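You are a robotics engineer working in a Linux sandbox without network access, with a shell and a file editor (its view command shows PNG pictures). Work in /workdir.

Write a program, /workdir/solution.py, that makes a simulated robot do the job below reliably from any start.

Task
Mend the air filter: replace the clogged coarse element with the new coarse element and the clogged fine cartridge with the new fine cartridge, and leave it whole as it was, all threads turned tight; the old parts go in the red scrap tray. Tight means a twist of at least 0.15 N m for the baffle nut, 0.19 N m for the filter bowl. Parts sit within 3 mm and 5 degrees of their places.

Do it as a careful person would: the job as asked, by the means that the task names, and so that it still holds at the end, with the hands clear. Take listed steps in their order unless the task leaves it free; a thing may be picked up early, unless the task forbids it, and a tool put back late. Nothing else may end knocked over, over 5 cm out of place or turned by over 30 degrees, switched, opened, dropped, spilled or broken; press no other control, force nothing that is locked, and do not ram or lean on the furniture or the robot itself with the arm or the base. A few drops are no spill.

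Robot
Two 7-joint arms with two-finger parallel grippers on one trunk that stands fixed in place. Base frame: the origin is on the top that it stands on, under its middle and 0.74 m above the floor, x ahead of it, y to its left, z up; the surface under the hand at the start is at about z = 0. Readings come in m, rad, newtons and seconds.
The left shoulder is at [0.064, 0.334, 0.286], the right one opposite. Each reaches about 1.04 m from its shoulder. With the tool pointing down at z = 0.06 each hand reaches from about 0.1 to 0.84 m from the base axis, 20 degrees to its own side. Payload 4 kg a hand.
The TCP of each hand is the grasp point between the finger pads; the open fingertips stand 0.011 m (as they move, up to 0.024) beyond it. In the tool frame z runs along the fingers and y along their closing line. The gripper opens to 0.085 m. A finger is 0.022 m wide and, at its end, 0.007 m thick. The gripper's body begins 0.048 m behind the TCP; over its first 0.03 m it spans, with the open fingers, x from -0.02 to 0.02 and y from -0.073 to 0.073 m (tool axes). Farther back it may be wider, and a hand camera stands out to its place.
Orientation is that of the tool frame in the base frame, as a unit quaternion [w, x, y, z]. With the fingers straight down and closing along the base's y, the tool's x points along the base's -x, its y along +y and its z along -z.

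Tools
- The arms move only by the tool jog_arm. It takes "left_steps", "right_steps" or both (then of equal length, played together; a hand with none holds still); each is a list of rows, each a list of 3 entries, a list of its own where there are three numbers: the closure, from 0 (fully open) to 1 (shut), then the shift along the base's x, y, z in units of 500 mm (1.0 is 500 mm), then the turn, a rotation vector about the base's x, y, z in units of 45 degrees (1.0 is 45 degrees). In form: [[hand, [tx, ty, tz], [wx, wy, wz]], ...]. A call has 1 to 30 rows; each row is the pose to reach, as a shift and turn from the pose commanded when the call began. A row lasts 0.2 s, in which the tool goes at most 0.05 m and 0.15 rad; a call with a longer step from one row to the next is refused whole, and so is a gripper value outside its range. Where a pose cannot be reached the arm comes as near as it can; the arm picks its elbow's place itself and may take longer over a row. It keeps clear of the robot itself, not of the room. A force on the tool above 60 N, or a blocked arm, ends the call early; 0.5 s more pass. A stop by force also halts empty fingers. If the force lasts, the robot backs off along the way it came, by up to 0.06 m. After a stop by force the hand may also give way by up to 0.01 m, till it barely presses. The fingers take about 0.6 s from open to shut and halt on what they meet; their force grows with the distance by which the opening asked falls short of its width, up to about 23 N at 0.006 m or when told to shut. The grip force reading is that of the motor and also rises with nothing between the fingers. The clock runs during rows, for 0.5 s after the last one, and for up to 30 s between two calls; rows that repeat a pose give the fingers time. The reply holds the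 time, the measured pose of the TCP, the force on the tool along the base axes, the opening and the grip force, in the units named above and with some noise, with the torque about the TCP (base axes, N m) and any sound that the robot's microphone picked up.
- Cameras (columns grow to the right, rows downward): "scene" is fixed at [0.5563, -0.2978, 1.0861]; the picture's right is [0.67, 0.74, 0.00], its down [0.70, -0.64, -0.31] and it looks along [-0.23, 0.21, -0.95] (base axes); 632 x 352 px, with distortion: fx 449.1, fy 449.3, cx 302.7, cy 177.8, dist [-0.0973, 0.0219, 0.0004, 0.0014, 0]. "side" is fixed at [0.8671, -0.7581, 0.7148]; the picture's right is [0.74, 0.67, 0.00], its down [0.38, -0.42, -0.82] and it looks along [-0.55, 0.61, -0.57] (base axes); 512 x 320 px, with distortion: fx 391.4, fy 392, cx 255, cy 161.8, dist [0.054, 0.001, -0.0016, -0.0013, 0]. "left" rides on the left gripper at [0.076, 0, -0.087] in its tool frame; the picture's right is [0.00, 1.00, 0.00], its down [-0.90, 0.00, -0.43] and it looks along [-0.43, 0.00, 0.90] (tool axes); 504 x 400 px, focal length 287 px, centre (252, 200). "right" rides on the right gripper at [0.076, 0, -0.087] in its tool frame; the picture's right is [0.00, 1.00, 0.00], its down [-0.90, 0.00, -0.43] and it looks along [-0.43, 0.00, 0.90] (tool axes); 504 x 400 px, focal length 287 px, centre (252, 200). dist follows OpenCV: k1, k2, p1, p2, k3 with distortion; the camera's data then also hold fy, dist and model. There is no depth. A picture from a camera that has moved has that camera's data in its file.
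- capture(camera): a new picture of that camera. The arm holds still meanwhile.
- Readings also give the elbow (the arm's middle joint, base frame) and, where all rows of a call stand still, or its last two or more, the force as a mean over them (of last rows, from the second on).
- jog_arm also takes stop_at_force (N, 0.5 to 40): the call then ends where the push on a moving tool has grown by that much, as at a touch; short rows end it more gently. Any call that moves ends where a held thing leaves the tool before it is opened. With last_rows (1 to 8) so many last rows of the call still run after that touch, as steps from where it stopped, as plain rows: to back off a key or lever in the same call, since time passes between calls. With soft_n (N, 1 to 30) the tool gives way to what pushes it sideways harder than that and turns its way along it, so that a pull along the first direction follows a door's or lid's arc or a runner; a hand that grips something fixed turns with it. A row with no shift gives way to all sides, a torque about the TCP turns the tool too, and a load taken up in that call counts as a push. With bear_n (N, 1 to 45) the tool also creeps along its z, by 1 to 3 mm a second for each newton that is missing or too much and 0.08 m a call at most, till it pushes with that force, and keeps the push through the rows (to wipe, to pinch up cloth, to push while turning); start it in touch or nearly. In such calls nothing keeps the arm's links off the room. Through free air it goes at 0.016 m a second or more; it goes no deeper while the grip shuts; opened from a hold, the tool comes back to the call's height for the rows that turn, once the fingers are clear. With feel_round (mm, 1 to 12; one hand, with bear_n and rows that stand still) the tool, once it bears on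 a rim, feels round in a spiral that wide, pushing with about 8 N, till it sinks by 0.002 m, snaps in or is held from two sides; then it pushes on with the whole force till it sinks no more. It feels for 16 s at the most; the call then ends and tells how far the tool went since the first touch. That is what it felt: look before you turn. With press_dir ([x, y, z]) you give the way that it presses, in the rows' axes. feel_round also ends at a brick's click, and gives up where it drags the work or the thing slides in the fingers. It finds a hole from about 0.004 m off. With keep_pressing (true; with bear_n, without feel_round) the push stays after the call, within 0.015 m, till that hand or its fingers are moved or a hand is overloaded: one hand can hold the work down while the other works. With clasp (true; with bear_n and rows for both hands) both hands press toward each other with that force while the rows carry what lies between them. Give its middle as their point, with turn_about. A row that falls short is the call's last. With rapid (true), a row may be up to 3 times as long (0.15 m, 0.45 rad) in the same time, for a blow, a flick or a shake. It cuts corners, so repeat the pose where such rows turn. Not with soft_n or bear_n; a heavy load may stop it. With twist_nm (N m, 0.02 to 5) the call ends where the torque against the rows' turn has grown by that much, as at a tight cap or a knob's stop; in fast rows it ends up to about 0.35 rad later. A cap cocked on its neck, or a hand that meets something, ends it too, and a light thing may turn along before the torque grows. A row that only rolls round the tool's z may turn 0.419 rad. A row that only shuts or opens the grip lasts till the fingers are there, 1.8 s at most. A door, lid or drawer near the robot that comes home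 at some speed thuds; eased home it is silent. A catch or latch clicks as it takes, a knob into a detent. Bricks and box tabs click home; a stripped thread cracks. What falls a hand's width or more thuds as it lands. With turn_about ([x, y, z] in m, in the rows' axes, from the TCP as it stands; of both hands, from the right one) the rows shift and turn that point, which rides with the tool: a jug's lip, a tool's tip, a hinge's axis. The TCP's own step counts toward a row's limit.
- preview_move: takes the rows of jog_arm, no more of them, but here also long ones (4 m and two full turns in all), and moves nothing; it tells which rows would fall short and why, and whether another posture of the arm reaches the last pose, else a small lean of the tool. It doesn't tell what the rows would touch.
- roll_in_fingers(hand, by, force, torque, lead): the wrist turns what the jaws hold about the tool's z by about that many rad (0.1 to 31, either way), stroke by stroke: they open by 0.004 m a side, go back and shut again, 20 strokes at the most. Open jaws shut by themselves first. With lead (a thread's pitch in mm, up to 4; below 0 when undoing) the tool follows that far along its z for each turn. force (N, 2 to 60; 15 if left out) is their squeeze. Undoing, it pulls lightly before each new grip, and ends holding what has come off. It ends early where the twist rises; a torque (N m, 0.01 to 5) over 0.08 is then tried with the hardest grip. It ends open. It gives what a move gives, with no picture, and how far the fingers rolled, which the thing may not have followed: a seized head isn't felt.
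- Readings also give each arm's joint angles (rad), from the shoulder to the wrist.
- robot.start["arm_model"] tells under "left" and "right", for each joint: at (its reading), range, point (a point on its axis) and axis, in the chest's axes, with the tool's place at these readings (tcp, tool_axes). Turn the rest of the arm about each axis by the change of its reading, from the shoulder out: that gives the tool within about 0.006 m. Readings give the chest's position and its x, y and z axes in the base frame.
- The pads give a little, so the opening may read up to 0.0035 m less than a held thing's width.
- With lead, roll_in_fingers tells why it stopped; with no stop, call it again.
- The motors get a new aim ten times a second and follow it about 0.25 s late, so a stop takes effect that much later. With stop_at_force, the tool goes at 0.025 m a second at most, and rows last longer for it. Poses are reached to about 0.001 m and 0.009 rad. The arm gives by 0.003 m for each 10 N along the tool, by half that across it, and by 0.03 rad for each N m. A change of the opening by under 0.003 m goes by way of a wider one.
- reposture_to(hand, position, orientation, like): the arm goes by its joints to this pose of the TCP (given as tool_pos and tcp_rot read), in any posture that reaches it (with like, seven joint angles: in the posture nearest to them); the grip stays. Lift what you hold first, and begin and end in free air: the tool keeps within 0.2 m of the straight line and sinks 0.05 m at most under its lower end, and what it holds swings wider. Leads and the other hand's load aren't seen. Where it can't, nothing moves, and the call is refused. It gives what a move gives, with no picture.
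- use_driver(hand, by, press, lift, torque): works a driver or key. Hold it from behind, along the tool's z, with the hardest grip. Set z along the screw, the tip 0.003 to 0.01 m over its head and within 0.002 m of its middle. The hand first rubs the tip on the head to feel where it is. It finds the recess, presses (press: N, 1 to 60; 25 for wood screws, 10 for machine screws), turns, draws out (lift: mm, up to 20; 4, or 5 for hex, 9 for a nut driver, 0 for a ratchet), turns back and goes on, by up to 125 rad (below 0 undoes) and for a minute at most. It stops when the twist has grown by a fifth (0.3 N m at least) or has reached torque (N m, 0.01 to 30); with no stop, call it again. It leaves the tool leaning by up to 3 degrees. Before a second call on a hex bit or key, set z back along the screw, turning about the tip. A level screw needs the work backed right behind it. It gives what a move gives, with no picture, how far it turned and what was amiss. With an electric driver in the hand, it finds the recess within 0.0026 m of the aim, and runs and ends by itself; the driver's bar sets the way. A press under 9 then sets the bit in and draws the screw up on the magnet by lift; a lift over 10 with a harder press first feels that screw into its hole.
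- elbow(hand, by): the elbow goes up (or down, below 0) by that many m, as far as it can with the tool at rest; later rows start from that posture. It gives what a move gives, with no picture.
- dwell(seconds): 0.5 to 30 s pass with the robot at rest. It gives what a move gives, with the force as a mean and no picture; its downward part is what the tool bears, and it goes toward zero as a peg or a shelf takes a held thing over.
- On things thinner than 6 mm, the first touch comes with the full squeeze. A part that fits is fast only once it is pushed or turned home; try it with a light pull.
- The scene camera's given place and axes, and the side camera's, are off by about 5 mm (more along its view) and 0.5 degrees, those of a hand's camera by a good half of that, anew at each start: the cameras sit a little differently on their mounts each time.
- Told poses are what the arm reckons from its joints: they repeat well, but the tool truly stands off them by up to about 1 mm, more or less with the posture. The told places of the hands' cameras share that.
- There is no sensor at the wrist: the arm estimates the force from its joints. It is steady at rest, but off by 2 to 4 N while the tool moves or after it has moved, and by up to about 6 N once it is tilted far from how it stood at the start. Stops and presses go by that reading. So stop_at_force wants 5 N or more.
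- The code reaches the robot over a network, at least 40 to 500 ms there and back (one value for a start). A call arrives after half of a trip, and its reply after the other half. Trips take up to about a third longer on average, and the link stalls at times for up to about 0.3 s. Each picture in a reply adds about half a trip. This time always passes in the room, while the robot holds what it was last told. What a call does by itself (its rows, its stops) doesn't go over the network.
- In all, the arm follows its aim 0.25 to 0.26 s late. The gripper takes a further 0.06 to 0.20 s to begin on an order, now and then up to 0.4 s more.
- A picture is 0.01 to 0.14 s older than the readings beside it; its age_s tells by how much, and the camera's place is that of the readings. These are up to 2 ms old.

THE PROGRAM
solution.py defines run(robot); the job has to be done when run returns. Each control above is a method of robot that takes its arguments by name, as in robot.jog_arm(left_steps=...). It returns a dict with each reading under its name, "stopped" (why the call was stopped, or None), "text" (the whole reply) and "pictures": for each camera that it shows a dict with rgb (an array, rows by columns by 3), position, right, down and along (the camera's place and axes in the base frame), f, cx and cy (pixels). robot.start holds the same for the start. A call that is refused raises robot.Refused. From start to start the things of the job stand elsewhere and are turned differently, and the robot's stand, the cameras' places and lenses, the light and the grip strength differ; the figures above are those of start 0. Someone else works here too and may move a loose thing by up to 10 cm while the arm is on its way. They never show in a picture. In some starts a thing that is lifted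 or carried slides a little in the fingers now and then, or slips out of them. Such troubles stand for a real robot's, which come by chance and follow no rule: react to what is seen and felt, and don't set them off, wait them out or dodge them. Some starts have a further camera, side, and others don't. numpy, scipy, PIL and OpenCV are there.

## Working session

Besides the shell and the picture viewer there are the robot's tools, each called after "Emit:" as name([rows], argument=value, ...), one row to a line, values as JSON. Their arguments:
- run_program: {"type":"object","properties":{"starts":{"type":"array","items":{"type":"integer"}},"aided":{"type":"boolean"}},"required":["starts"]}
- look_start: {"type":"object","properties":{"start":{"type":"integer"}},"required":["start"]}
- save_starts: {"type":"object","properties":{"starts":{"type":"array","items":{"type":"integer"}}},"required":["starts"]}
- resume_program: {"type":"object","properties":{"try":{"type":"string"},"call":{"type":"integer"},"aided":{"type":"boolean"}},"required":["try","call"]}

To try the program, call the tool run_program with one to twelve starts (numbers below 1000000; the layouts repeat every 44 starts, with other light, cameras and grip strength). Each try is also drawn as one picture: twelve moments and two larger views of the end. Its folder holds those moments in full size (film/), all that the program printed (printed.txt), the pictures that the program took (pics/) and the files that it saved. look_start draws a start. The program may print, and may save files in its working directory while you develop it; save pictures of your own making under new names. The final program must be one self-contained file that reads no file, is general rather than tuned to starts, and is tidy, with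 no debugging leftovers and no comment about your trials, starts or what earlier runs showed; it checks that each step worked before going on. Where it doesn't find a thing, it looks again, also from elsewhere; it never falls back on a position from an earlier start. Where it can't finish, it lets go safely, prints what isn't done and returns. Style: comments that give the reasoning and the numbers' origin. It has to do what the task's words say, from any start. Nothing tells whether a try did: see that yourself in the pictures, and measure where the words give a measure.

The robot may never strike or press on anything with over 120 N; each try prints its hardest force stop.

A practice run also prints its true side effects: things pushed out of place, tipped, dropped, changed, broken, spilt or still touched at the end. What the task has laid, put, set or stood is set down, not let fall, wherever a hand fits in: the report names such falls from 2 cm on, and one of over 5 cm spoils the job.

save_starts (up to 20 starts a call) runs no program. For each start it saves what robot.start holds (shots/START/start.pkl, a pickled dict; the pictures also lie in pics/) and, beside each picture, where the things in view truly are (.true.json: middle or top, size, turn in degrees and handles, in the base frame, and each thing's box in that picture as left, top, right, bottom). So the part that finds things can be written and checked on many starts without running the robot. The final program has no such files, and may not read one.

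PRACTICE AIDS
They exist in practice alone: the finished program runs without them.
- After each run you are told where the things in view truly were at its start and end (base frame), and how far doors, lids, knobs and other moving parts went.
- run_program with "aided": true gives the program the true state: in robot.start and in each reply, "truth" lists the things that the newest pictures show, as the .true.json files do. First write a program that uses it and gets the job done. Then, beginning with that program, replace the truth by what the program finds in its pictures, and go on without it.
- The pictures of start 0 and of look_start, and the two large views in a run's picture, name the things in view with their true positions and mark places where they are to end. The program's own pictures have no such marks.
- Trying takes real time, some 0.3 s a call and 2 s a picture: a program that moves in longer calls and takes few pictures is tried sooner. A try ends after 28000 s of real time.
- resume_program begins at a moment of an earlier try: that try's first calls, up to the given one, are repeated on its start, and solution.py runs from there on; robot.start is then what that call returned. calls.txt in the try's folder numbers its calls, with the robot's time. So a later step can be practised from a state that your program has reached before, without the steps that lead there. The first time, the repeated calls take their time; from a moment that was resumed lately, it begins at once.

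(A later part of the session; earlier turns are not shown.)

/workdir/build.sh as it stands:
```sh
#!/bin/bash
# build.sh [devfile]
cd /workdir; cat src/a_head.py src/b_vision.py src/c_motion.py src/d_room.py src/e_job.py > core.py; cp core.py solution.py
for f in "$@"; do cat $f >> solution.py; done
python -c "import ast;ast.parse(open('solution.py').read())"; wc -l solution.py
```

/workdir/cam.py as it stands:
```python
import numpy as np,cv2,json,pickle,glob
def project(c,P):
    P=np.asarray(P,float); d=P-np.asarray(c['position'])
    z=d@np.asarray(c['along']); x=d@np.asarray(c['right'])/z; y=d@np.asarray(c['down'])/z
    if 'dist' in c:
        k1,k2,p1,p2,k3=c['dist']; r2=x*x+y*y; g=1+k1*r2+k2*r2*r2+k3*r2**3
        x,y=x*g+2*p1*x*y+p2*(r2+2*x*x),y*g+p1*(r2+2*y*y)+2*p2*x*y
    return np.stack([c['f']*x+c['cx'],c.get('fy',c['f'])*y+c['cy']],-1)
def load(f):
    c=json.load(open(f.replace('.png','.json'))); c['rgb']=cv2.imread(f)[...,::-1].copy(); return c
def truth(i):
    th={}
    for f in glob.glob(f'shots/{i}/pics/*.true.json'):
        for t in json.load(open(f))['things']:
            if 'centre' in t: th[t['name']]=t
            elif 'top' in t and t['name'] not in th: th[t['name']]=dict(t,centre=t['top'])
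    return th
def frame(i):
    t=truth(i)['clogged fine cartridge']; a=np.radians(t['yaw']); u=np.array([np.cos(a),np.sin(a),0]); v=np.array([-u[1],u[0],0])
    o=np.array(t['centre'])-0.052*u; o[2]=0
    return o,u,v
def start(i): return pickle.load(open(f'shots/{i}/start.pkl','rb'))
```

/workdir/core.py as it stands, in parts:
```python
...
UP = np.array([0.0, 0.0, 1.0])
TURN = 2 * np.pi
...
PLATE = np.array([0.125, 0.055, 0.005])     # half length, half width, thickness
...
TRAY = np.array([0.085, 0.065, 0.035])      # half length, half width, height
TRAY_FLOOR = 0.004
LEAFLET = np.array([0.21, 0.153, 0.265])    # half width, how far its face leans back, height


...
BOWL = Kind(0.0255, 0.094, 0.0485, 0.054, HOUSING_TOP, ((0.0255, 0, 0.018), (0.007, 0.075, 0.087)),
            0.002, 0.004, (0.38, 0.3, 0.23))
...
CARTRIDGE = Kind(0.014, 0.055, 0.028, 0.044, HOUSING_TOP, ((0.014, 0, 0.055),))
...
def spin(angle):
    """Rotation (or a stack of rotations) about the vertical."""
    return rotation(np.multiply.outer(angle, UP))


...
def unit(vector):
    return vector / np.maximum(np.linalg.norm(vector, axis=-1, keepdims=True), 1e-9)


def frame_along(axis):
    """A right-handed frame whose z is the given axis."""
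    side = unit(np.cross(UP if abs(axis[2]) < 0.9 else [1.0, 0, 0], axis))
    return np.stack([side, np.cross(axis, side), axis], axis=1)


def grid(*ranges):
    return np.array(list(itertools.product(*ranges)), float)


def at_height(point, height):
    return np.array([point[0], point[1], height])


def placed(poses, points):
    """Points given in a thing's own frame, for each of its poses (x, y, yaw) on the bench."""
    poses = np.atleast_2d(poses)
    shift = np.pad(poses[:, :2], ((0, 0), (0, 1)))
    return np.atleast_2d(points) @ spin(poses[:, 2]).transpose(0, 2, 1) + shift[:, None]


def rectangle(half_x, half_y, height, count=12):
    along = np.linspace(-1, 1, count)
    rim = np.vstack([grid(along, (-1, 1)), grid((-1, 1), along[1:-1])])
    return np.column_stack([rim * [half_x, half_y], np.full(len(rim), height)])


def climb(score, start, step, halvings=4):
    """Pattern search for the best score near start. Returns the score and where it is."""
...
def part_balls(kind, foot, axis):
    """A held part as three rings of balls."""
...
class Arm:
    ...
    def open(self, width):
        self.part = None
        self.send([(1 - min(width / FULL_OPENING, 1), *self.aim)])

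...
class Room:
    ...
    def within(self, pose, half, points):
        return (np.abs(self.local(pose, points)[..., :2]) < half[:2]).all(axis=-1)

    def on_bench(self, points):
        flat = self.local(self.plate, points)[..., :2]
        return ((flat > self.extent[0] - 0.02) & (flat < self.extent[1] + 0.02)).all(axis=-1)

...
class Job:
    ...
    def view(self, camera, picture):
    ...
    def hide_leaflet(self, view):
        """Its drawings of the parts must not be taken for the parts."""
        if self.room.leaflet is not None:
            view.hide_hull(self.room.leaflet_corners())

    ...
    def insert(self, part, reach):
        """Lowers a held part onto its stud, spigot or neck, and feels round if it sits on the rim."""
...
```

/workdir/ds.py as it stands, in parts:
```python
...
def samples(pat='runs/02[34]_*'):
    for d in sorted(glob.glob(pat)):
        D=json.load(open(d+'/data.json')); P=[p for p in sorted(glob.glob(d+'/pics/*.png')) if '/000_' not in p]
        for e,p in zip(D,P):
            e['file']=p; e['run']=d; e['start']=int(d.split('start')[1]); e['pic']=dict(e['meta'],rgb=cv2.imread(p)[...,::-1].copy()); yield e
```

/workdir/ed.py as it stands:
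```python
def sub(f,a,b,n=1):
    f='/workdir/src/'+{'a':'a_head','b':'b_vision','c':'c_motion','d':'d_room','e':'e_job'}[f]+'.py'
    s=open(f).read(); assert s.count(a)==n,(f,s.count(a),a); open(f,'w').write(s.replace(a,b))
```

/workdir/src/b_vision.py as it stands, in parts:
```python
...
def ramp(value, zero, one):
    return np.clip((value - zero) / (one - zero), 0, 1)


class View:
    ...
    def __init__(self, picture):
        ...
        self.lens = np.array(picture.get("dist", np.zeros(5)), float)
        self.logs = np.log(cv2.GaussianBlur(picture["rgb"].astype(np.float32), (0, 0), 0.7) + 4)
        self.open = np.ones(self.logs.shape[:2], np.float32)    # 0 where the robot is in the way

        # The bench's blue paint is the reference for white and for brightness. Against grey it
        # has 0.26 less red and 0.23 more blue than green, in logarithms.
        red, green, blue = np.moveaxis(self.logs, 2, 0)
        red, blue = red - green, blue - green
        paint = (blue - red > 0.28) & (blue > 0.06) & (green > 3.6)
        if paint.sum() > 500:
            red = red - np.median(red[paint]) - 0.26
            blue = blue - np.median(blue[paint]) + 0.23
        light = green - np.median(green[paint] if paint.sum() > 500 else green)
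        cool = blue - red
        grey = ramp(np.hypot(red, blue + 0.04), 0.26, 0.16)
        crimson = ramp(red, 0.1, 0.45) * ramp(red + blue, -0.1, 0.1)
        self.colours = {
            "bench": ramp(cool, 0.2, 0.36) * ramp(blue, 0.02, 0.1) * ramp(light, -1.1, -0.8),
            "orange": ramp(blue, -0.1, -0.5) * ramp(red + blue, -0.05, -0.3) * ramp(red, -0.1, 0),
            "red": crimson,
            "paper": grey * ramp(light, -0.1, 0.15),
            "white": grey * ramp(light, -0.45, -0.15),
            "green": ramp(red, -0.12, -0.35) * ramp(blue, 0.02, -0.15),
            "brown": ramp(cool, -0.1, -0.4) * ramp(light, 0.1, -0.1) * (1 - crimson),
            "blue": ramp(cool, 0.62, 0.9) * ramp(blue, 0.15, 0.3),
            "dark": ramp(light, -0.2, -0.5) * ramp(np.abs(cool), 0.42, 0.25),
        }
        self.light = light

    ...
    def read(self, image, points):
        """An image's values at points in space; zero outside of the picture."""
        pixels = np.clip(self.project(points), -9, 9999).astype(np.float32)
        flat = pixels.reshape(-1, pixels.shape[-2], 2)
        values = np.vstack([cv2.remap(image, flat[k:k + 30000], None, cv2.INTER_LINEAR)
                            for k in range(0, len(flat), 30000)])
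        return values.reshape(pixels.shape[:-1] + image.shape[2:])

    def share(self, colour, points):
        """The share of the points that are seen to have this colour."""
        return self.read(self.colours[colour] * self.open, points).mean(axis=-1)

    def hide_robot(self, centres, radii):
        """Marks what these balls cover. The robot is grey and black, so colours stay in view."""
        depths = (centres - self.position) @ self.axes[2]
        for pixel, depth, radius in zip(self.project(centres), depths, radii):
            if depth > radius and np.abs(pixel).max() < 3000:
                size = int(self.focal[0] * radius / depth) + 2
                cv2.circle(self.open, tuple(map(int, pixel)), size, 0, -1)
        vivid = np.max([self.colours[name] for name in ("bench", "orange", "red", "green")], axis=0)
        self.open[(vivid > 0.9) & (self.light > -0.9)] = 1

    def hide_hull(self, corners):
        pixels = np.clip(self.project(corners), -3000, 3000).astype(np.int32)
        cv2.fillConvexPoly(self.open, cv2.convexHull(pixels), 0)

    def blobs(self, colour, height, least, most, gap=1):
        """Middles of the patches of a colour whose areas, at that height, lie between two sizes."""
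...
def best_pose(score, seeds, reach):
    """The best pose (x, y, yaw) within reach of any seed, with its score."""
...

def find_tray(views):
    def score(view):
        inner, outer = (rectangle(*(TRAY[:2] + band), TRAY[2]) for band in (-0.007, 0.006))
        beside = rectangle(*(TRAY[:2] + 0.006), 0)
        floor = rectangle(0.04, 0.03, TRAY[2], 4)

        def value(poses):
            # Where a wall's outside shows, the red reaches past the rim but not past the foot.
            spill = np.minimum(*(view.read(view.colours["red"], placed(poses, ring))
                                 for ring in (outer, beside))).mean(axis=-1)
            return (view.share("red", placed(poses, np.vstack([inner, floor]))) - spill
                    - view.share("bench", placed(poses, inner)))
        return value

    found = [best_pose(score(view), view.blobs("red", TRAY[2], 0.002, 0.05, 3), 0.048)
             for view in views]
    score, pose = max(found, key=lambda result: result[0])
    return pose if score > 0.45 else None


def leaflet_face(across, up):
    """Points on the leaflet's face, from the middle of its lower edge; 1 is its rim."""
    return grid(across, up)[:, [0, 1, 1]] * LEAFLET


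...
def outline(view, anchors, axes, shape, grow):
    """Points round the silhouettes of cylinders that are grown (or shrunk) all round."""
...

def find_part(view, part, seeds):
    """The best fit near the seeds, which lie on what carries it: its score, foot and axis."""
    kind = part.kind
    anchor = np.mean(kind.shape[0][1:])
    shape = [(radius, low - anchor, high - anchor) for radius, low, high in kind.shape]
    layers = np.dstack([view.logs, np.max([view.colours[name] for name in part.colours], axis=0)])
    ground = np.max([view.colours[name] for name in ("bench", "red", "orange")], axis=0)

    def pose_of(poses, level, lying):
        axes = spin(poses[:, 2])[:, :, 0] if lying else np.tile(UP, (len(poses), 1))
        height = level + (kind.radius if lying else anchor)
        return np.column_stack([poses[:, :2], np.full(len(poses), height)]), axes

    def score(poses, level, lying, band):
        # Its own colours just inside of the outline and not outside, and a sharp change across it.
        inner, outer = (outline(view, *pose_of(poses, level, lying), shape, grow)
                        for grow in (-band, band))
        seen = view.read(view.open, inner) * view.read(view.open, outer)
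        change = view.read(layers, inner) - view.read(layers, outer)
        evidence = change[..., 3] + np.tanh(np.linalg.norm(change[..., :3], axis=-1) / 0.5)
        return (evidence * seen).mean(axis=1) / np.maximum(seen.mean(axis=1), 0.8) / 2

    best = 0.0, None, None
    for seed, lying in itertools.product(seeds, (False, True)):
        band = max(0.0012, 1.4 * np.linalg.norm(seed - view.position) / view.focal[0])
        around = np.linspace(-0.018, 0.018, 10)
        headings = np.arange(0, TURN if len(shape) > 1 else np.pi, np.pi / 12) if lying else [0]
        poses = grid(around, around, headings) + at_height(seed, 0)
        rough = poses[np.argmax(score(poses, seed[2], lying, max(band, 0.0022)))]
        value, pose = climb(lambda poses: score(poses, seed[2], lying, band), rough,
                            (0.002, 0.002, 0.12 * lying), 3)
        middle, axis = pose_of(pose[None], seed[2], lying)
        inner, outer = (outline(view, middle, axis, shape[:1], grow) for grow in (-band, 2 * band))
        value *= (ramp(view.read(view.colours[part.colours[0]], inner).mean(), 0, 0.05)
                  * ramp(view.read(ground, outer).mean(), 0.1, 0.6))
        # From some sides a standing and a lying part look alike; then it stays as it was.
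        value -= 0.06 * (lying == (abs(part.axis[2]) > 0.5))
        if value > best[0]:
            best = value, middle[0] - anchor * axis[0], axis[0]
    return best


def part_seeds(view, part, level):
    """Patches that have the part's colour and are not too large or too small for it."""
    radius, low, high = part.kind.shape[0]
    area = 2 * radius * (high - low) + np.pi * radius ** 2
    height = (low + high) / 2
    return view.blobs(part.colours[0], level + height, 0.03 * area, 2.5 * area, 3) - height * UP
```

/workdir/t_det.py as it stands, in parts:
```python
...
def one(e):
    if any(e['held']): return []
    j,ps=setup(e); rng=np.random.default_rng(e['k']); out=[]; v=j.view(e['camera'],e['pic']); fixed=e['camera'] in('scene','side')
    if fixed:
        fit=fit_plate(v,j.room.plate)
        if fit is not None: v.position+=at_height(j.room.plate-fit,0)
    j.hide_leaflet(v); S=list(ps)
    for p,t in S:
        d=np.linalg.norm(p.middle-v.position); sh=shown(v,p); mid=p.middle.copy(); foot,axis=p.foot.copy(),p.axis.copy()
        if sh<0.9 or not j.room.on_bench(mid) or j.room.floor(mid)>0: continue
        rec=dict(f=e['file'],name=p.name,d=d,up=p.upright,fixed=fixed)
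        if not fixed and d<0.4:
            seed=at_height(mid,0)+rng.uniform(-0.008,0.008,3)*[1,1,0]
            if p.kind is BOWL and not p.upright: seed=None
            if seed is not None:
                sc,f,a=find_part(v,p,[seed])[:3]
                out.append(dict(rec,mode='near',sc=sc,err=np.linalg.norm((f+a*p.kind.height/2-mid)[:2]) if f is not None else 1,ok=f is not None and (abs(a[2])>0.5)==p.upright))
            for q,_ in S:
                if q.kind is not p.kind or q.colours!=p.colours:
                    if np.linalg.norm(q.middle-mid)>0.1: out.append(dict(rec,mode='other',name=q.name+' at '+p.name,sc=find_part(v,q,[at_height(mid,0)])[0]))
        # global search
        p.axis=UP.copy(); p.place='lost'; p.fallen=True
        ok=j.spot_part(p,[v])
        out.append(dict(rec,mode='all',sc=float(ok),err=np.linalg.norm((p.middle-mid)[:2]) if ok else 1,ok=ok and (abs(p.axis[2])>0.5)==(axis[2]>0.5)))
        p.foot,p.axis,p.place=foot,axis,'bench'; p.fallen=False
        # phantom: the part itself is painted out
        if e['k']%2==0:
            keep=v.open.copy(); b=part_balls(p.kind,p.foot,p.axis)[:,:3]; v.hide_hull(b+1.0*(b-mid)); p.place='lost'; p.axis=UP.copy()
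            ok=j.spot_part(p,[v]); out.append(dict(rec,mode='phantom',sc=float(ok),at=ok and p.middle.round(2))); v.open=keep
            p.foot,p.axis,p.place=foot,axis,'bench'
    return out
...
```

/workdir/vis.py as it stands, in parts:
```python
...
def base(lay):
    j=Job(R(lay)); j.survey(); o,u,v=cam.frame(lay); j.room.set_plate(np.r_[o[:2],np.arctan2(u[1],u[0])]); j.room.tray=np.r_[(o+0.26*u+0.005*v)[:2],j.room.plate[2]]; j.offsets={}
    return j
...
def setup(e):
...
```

```bash
cd /workdir && cp -r src src_v1 && python3 - <<'EOF'
from ed import sub
sub('b','''        paint = (blue - red > 0.28) & (blue > 0.06) & (green > 3.6)
''','''        bluest = np.percentile((blue - red)[::4, ::4], 90)
        paint = (blue - red > np.clip(bluest - 0.12, 0.15, 0.28)) & (blue > 0.03) & (green > 3.6)
''')
sub('b','''        cool = blue - red
        grey = ramp(np.hypot(red, blue + 0.04), 0.26, 0.16)
        crimson = ramp(red, 0.1, 0.45) * ramp(red + blue, -0.1, 0.1)
''','''        # Shadows and sheen come and go, so light and dark are judged against what is around.
        size = 2 * int(0.018 * self.focal[0] / max(self.position[2], 0.15)) + 1
        around = cv2.medianBlur(np.clip(128 + 64 * light[::2, ::2], 0, 255).astype(np.uint8), size)
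        relief = light - (cv2.resize(around, light.shape[::-1]).astype(np.float32) - 128) / 64
        cool = blue - red
        grey = ramp(np.hypot(red, blue + 0.04), 0.26, 0.16)
        dull = ramp(np.hypot(red + 0.1, blue - 0.12), 0.4, 0.27)
''')
sub('b','''"red": crimson,''','''"red": ramp(red, 0.1, 0.45) * ramp(red + blue, -0.1, 0.1),''')
sub('b','''            "brown": ramp(cool, -0.1, -0.4) * ramp(light, 0.1, -0.1) * (1 - crimson),
            "blue": ramp(cool, 0.62, 0.9) * ramp(blue, 0.15, 0.3),
            "dark": ramp(light, -0.2, -0.5) * ramp(np.abs(cool), 0.42, 0.25),
''','''            "brown": ramp(cool, -0.1, -0.4) * ramp(cool, -1.5, -1.2) * ramp(red + blue, 0.35, 0.15),
            "blue": np.maximum(ramp(cool, 0.6, 0.85) * ramp(blue, 0.15, 0.3),
                               ramp(relief, 0.15, 0.3) * ramp(cool, 0.4, 0.5)),
            "dark": np.maximum(ramp(relief, -0.12, -0.4) * dull, grey * ramp(light, 0.1, -0.15)),
''')
s=open('src/b_vision.py').read()
a=s.index('def find_part('); b=s.index('def part_seeds(')
s=s[:a]+'''def find_part(view, part, seeds):
    """The best fit near the seeds, which lie on what carries it: its score, foot and axis."""
    kind = part.kind
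    anchor = np.mean(kind.shape[0][1:])
    shape = [(radius, low - anchor, high - anchor) for radius, low, high in kind.shape]
    layers = np.dstack([view.logs, view.any_of(part.colours)])
    ground = view.any_of(("bench", "red", "orange"))
    foreign = view.any_of({"green", "brown", "red", "paper", "blue"} - set(part.colours))
    foreign = np.maximum(foreign - layers[..., 3], 0)

    def pose_of(poses, level, lying):
        axes = spin(poses[:, 2])[:, :, 0] if lying else np.tile(UP, (len(poses), 1))
        height = level + (kind.radius if lying else anchor)
        return np.column_stack([poses[:, :2], np.full(len(poses), height)]), axes

    def score(poses, level, lying, band):
        # Its own colours just inside of the outline and not outside, and a sharp change across it.
        inner, outer = (outline(view, *pose_of(poses, level, lying), shape, grow)
                        for grow in (-band, band))
        seen = view.read(view.open, outer)
        change = view.read(layers, inner) - view.read(layers, outer)
        evidence = 0.4 * change[..., 3] + 0.6 * np.tanh(np.linalg.norm(change[..., :3], axis=-1) / 0.35)
        return (evidence * seen).mean(axis=1) / np.maximum(seen.mean(axis=1), 0.8)

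    best = 0.0, None, None
    for seed, lying in itertools.product(seeds, (False, True)):
        band = max(0.0012, 1.4 * np.linalg.norm(seed - view.position) / view.focal[0])
        around = np.linspace(-0.018, 0.018, 10)
        headings = np.arange(0, TURN if len(shape) > 1 else np.pi, np.pi / 12) if lying else [0]
        poses = grid(around, around, headings) + at_height(seed, 0)
        rough = poses[np.argmax(score(poses, seed[2], lying, max(band, 0.0022)))]
        value, pose = climb(lambda poses: score(poses, seed[2], lying, band), rough,
                            (0.002, 0.002, 0.12 * lying), 3)
        middle, axis = pose_of(pose[None], seed[2], lying)
        inner, outer = (outline(view, middle, axis, shape[:1], grow) for grow in (-band, 2 * band))
        value *= (ramp(view.read(foreign, inner).mean(), 0.5, 0.1)
                  * ramp(view.read(ground, outer).mean(), 0.1, 0.6))
        # From some sides a standing and a lying part look alike; then it stays as it was.
        value -= 0.06 * (lying == (abs(part.axis[2]) > 0.5))
        if value > best[0]:
            best = value, middle[0] - anchor * axis[0], axis[0]
    return best


def bore_depth(view, part):
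    """The end that a close view shows (1 top, -1 foot, 0 none), and how much darker its middle is."""
    facing = part.axis @ unit(view.position - part.middle)
    end = part.middle + np.sign(facing) * part.axis * part.kind.height / 2
    ring = spin(np.arange(16) * TURN / 16)[:, :, 0] @ frame_along(part.axis).T
    middle, rim = (end + np.vstack([radius * ring for radius in radii])
                   for radii in ((0.001, 0.003), (0.0085, 0.0105)))
    if (abs(facing) < 0.4 or np.linalg.norm(view.position - end) > 0.36
            or view.read(view.open, rim).mean() < 0.9):
        return 0, 0.0
    return np.sign(facing), np.median(view.read(view.light, rim)) - np.median(view.read(view.light, middle))


'''+s[b:]
s=s.replace('''    def share(self, colour, points):''','''    def any_of(self, colours):
        return np.max([self.colours[name] for name in colours], axis=0)

    def share(self, colour, points):''').replace('''        vivid = np.max([self.colours[name] for name in ("bench", "orange", "red", "green")], axis=0)
''','''        vivid = self.any_of(("bench", "orange", "red", "green"))
''')
open('src/b_vision.py','w').write(s)
t=open('t_det.py').read()
t=t.replace("b=part_balls(p.kind,p.foot,p.axis)[:,:3]; v.hide_hull(b+1.0*(b-mid));","v.hide_hull(mid+grid(*[(-1,1)]*3)*max(p.kind.height/2+0.004,0.02));")
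t=t.replace("if e['k']%2==0:","if e['k']%3==0:").replace("    if any(e['held']): return []","    if any(e['held']) or (e['camera'] in('scene','side') and e['k']%5>1): return []")
t=t.replace("            for q,_ in S:\n","""                if p.kind is CARTRIDGE and f is not None and sc>0.5: out.append(dict(rec,mode='bore',b=bore_depth(v,replace(p,foot=f,axis=a))))
            for q,_ in S[e['k']%2::2]:
""")
t=t.replace("    j.hide_leaflet(v); S=list(ps)\n","""    j.hide_leaflet(v); S=list(ps)
    for p,t in S:
        if not p.upright:
            mid=p.middle; seeds=[at_height(mid,0)] if p.kind is not BOWL else [at_height(mid,0)+0.038*spin(a)[:,0] for a in np.arange(8)*TURN/8]
            key='/tmp/hd_%s_%s_%d_%d.npy'%(e['start'],p.kind.height,mid[0]*1000,mid[1]*1000)
            if not os.path.exists(key) and not fixed:
                sc,f,a=find_part(v,p,seeds)
                if sc>0.62 and abs(a[2])<0.1 and np.linalg.norm(f+a*p.kind.height/2-mid)<0.008: np.save(key,a)
            if os.path.exists(key): p.axis=np.load(key); p.foot=mid-p.axis*p.kind.height/2; p.known=True
            else: p.known=False
""").replace("if p.kind is BOWL and not p.upright: seed=None","if p.kind is BOWL and not p.upright: seed=seed-0.038*p.axis if p.known else None")
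t+='''    print('bore up',sorted(round(r['b'][1],2) for r in R if r['mode']=='bore' and r['b'][0] and r['up'])[::4]); print('bore lying',sorted(round(float(r['b'][1]),2) for r in R if r['mode']=='bore' and r['b'][0] and not r['up']))
    print('low',[(r['f'][14:-4].replace('/pics',''),r['name'][-9:],round(r['sc'],2),round(r['err']*1000)) for r in R if r['mode']=='near' and (r['sc']<0.55 or r['err']>0.009)])
'''
t=t.replace("round(r['b'][1],2)","round(float(r['b'][1]),2)").replace("round(r['sc'],2)","round(float(r['sc']),2)")
open('t_det.py','w').write(t)
EOF
./build.sh >/dev/null; time python3 t_det.py
```

```text
baffle nut         near  69 sc [0.47 0.52 0.86] err [ 3.6  5.1 12.9] pose 1 | other [0.44 0.53 0.57] | hand hit 81 wrong 1 of 92 (pose 2) ph 1/23 | fixed hit 51 wrong 0 of 69 (pose 15) ph 0/25 |
bowl               near 108 sc [0.55 0.6  0.73] err [ 3.3  5.5 76.5] pose 0 | other [0.39 0.47 0.69] | hand hit 107 wrong 7 of 127 (pose 0) ph 0/45 | fixed hit 87 wrong 4 of 94 (pose 0) ph 6/40 |
clogged cartridge  near  56 sc [0.65 0.78 0.88] err [3.8 5.6 6.8] pose 0 | other [0.7  0.78 0.86] | hand hit 67 wrong 1 of 71 (pose 1) ph 6/25 | fixed hit 48 wrong 3 of 53 (pose 0) ph 3/19 |
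clogged element    near  76 sc [0.09 0.83 0.98] err [ 3.1  5.1 22.5] pose 0 | other [0.49 0.66 0.74] | hand hit 87 wrong 6 of 95 (pose 1) ph 11/30 | fixed hit 57 wrong 5 of 63 (pose 11) ph 5/18 |
new cartridge      near  73 sc [0.57 0.74 0.88] err [ 3.2  7.1 11. ] pose 0 | other [0.7  0.77 0.91] | hand hit 83 wrong 0 of 89 (pose 1) ph 0/34 | fixed hit 68 wrong 0 of 74 (pose 0) ph 0/24 |
new element        near  79 sc [0.59 0.81 0.95] err [3.2 5.2 7.3] pose 0 | other [0.47 0.5  0.55] | hand hit 92 wrong 0 of 93 (pose 0) ph 0/35 | fixed hit 73 wrong 0 of 77 (pose 5) ph 12/27 |
bore up [-0.16, -0.09, -0.05, -0.03, -0.02, -0.0, 0.01, 0.02, 0.04, 0.1]
bore lying [-0.01, 0.04, 0.05, 0.07, 0.12, 0.24, 0.48, 0.49, 0.51, 0.61, 0.68, 0.84, 0.91, 1.05, 1.11, 1.13, 1.29, 1.29, 1.3, 1.37]
low [('6/082_right', 'affle nut', 0.49, 5), ('6/198_right', 'affle nut', 0.51, 2), ('6/200_right', 'affle nut', 0.52, 2), ('6/230_right', 'affle nut', 0.54, 2), ('6/234_right', 'affle nut', 0.47, 4), ('1008/194_right', "er's bowl", 0.63, 77), ('1008/210_right', "er's bowl", 0.64, 72), ('1008/214_right', 'affle nut', 0.84, 13), ('1008/231_right', 'affle nut', 0.49, 2), ('1013/213_left', 'cartridge', 0.83, 11), ('1013/242_left', 'affle nut', 0.98, 9), ('1027/184_right', 'd element', 0.1, 6), ('1027/186_right', 'affle nut', 0.98, 11), ('1027/186_right', 'd element', 0.09, 6), ('1027/192_right', "er's bowl", 0.84, 71), ('1027/195_right', 'cartridge', 0.57, 9), ('1027/198_right', 'd element', 0.11, 23)]
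real	4m52.102s
user	8m36.560s
sys	0m17.175s
```

```bash
cd /workdir && cat > t_show.py <<'EOF'
from vis import *
import sys
want=[w.split(':') for w in sys.argv[1:]]; out=[]
for e in ds.samples():
    for f,n in want:
        if e['file'][14:-4].replace('/pics','')==f:
            j,ps=setup(e); v=j.view(e['camera'],e['pic']); j.hide_leaflet(v)
            for p,t in ps:
                if n not in p.name or (p.kind is BOWL and p.upright): continue
                mid=p.middle; seeds=[at_height(mid,0)] if p.upright or p.kind is not BOWL else [at_height(mid,0)+0.038*spin(a)[:,0] for a in np.arange(8)*TURN/8]
                sc,fo,a=find_part(v,p,seeds); px=v.project(mid); r=(0.08 if p.kind is BOWL else 0.04)*v.focal[0]/((mid-v.position)@v.axes[2]); s=75/r; M=np.array([[s,0,75-s*px[0]],[0,s,75-s*px[1]]])
                im=cv2.warpAffine(e['pic']['rgb'],M,(150,150))[...,::-1].copy(); own=cv2.warpAffine((255*np.dstack([v.any_of(p.colours),v.any_of(('red','paper')),1-v.open])).astype(np.uint8),M,(150,150))
                if fo is not None:
                    for q in v.project(outline(v,fo[None],a[None],p.kind.shape,0))[0]: cv2.circle(im,tuple((M@np.r_[q,1]).astype(int)),1,(0,255,255),-1)
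                cv2.putText(im,'%s %.2f'%(f[:8],sc),(1,9),0,0.35,(0,255,255),1); out.append(np.vstack([im,own]))
cv2.imwrite('v/m.png',np.hstack(out))
EOF
python3 t_show.py 6/082_right:nut 6/234_right:nut 1008/231_right:nut 1008/194_right:bowl 1008/210_right:bowl 1027/192_right:bowl "1027/184_right:d element" "1027/198_right:d element" 1027/186_right:nut; python3 - <<'EOF'
import pickle,collections
R=pickle.load(open('/tmp/R.pkl','rb'))
print(collections.Counter((r['name'].replace("coarse filter's ",'').replace("fine filter's ",''),r['up']) for r in R if r['mode']=='other' and r['sc']>0.55))
import cam,numpy as np
C=collections.Counter()
for r in R:
    if r['mode']=='phantom' and r['sc']:
        lay=int(r['f'].split('start')[1].split('/')[0])%44; o,u,v=cam.frame(lay); d=r['at']-o
        C[r['name'][-11:],r['fixed'],round(d@u/0.05)*5,round(d@v/0.05)*5,round(float(r['at'][2]),2)]+=1
print(sorted(C.items()))
EOF
```

```text
Counter({('clogged cartridge at bowl', np.True_): 34, ('new cartridge at bowl', np.True_): 22, ('new cartridge at clogged cartridge', np.False_): 17, ('clogged cartridge at clogged element', np.False_): 9, ('clogged cartridge at new cartridge', np.True_): 7, ('clogged element at clogged cartridge', np.False_): 7, ('clogged cartridge at new cartridge', np.False_): 5, ('new cartridge at clogged element', np.True_): 4, ('clogged cartridge at clogged element', np.True_): 4, ('new cartridge at bowl', np.False_): 4, ('clogged cartridge at new element', np.True_): 3, ('clogged cartridge at bowl', np.False_): 3, ('baffle nut at new cartridge', np.True_): 3, ('bowl at clogged cartridge', np.False_): 2, ('new cartridge at clogged element', np.False_): 2, ('new element at clogged cartridge', np.False_): 1})
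[(('baffle nut', False, 15, 0, 0.01), 1), (('d cartridge', False, -25, 10, 0.01), 1), (('d cartridge', False, -10, 0, 0.02), 1), (('d cartridge', False, 5, 5, 0.02), 1), (('d cartridge', False, 10, 5, 0.02), 1), (('d cartridge', False, 10, 5, 0.03), 2), (('d cartridge', True, -25, 0, 0.03), 1), (('d cartridge', True, 30, 10, 0.01), 1), (('d cartridge', True, 40, 25, 0.03), 1), (('ged element', False, -15, 10, 0.01), 1), (('ged element', False, -10, 0, 0.02), 2), (('ged element', False, -10, 5, 0.02), 2), (('ged element', False, 10, 0, 0.02), 1), (('ged element', False, 10, 5, 0.02), 3), (('ged element', False, 40, 45, 0.01), 2), (('ged element', True, 20, 25, 0.02), 1), (('ged element', True, 30, 30, 0.02), 1), (('ged element', True, 40, 20, 0.02), 2), (('ged element', True, 40, 45, 0.01), 1), (("lter's bowl", True, -30, 15, 0.03), 2), (("lter's bowl", True, -5, -10, 0.03), 1), (("lter's bowl", True, 35, 45, 0.03), 1), (("lter's bowl", True, 40, 45, 0.03), 2), (('new element', True, -50, 30, 0.02), 2), (('new element', True, -45, 30, 0.01), 2), (('new element', True, -45, 30, 0.02), 1), (('new element', True, -40, 15, 0.01), 1), (('new element', True, -10, -20, 0.02), 2), (('new element', True, -10, -15, 0.02), 2), (('new element', True, 10, 15, 0.02), 1), (('new element', True, 25, 20, 0.02), 1)]
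```

View /workdir/v/m.png

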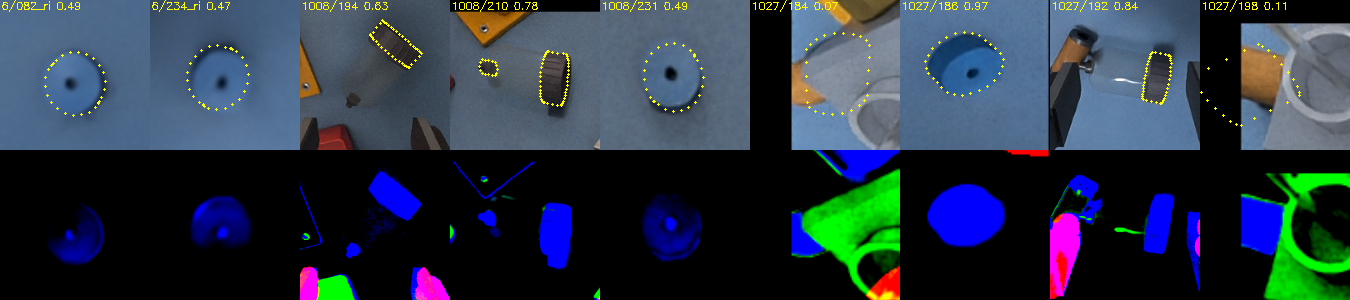

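```bash
cd /workdir && python3 - <<'EOF'
from ed import sub
sub('a','''TRAY_FLOOR = 0.004
''','''TRAY_FLOOR = 0.004
BIN = np.array([0.075, 0.118, 0.125])       # the yellow parts bin, likewise
''')
s=open('src/b_vision.py').read()
a=s.index('def find_tray('); b=s.index('def leaflet_face(')
s=s[:a]+'''def find_box(view, colour, size, seeds):
    """The score and pose of an open box of one colour, such as the tray."""
    rim, foot = (rectangle(*(size[:2] - 0.007), height) for height in (size[2], 0.005))
    outside = [rectangle(*(size[:2] + 0.006), height) for height in (size[2], 0)]
    inside = np.vstack([rim, foot[::2], rectangle(*size[:2] / 2, size[2], 4)])

    def score(poses):
        # Where a wall's outside shows, the colour reaches past the rim but not past the foot.
        spill = np.minimum(*(view.read(view.colours[colour], placed(poses, ring)) for ring in outside))
        return (view.share(colour, placed(poses, inside)) - spill.mean(axis=-1)
                - view.share("bench", placed(poses, np.vstack([rim, foot]))))

    return best_pose(score, seeds, 0.6 * size[:2].max())


'''+s[b:]
open('src/b_vision.py','w').write(s)
sub('b','''        seen = view.read(view.open, outer)
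''','''        seen = view.read(view.open, outer)      # what is hidden counts as weak evidence
''')
sub('b','''        return (evidence * seen).mean(axis=1) / np.maximum(seen.mean(axis=1), 0.8)
''','''        return (evidence * seen + 0.3 * (1 - seen)).mean(axis=1)
''')
sub('b','''        around = np.linspace(-0.018, 0.018, 10)
        headings = np.arange(0, TURN if len(shape) > 1 else np.pi, np.pi / 12) if lying else [0]
        poses = grid(around, around, headings) + at_height(seed, 0)
        rough = poses[np.argmax(score(poses, seed[2], lying, max(band, 0.0022)))]
        value, pose = climb(lambda poses: score(poses, seed[2], lying, band), rough,
                            (0.002, 0.002, 0.12 * lying), 3)
''','''        around, headings = np.linspace(-0.018, 0.018, 10), np.arange(72 if lying else 1) * TURN / 72
        poses = grid(around, around, headings[:36:3]) + at_height(seed, 0)
        # A bowl's plug is easily missed at first, so the second round tries all headings again.
        for _ in range(1 + lying):
            rough = poses[np.argmax(score(poses, seed[2], lying, max(band, 0.0022)))]
            value, pose = climb(lambda poses: score(poses, seed[2], lying, band), rough,
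                                (0.002, 0.002, 0.08 * lying), 3)
            poses = pose + grid([0], [0], headings)
''')
sub('b','''        # From some sides a standing''','''        if len(part.colours) > 1:       # caps are all alike, so a side that shows must be its own
            eye = unit(view.position - middle[0])
            side = np.linspace(-0.015, 0.015, 9)[:, None] * axis + middle + kind.radius * unit(
                eye - (eye @ axis[0]) * axis)
            value *= max(ramp(view.share(part.colours[0], side), 0, 0.25),
                         ramp(abs(eye @ axis[0]), 0.95, 0.98))
        # From some sides a standing''')
EOF
cat > t_box.py <<'EOF'
from vis import *
import itertools
E=[]
def test(j,views,lay,tag):
    o,u,v=cam.frame(lay); r=j.room; out=[]
    for view in views:
        sc,p=find_box(view,'red',TRAY,view.blobs("red", TRAY[2], 0.002, 0.05, 3))
        if p is not None: T.append((sc,np.linalg.norm(p[:2]-(o+0.26*u+0.005*v)[:2]),abs((p[2]-r.plate[2]+np.pi/2)%np.pi-np.pi/2)))
        y=view.blobs("orange", 0.06, 0.002, 0.1, 3); y=y[r.on_bench(y)&~r.within(r.plate,PLATE+0.08,y)]
        sc,p=find_box(view,'orange',BIN,y)
        if p is not None: B.append((sc,np.linalg.norm(p[:2]-(o-0.46*u+0.4*v)[:2]),abs((p[2]-r.plate[2]+np.pi/2)%np.pi-np.pi/2),tag))
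T,B=[],[]
for e in ds.samples():
    if e['k']%4: continue
    j,_=setup(e); v=j.view(e['camera'],e['pic']); j.hide_leaflet(v); test(j,[v],e['start']%44,e['camera'])
for lay in range(44):
    j=base(lay); j.arms[0].readings.update(j.robot.start); V=[j.view(n,p) for n,p in j.robot.start['pictures'].items()]
    for v in V: j.hide_leaflet(v)
    test(j,V,lay,'s')
for n,X in (('tray',T),('bin',B)):
    X=np.array([x[:3] for x in X])
    for lo,hi in ((0,.2),(.2,.3),(.3,.4),(.4,.5),(.5,.6),(.6,.7),(.7,1.1)):
        m=(X[:,0]>lo)&(X[:,0]<=hi)
        if m.any(): print(n,lo,m.sum(),'err',np.percentile(X[m,1],(50,90,100)).round(3),'yaw',np.percentile(X[m,2],(50,90,100)).round(2))
EOF
python3 - <<'EOF'
import sys; sys.path.insert(0,'/workdir')
from ed import sub
sub('e','''        tray = find_tray(views)
        if tray is not None:
            room = self.room
''','''        score, tray = max((find_box(view, "red", TRAY, view.blobs("red", TRAY[2], 0.002, 0.05, 3))
                           for view in views), key=lambda result: result[0])
        if score > 0.45:
            room = self.room
''')
sub('e','''        return tray is not None

''','''        return score > 0.45

''')
EOF
./build.sh; time python3 t_box.py
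```

```text
1827 solution.py
tray 0 2 err [0.051 0.076 0.082] yaw [0.79 1.3  1.42]
tray 0.2 7 err [0.026 0.038 0.047] yaw [0.13 1.54 1.56]
tray 0.3 15 err [0.008 0.027 0.047] yaw [0.03 1.53 1.55]
tray 0.4 15 err [0.004 0.007 0.009] yaw [0.01 0.03 0.07]
tray 0.5 14 err [0.005 0.011 0.014] yaw [0.02 0.03 0.09]
tray 0.6 11 err [0.004 0.011 0.015] yaw [0.01 0.03 0.03]
tray 0.7 167 err [0.006 0.012 0.027] yaw [0.01 0.03 0.08]
bin 0 15 err [0.062 0.163 0.189] yaw [0.82 1.43 1.55]
bin 0.2 5 err [0.013 0.042 0.059] yaw [0.05 0.23 0.35]
bin 0.3 18 err [0.054 0.072 0.127] yaw [0.29 0.91 1.54]
bin 0.4 18 err [0.057 0.068 0.078] yaw [1.04 1.54 1.55]
bin 0.5 12 err [0.009 0.045 0.054] yaw [0.08 0.85 1.46]
bin 0.6 16 err [0.01  0.02  0.085] yaw [0.07 0.69 0.8 ]
bin 0.7 61 err [0.009 0.018 0.091] yaw [0.05 0.08 0.12]
real	2m51.031s
user	2m33.661s
sys	0m11.762s
```

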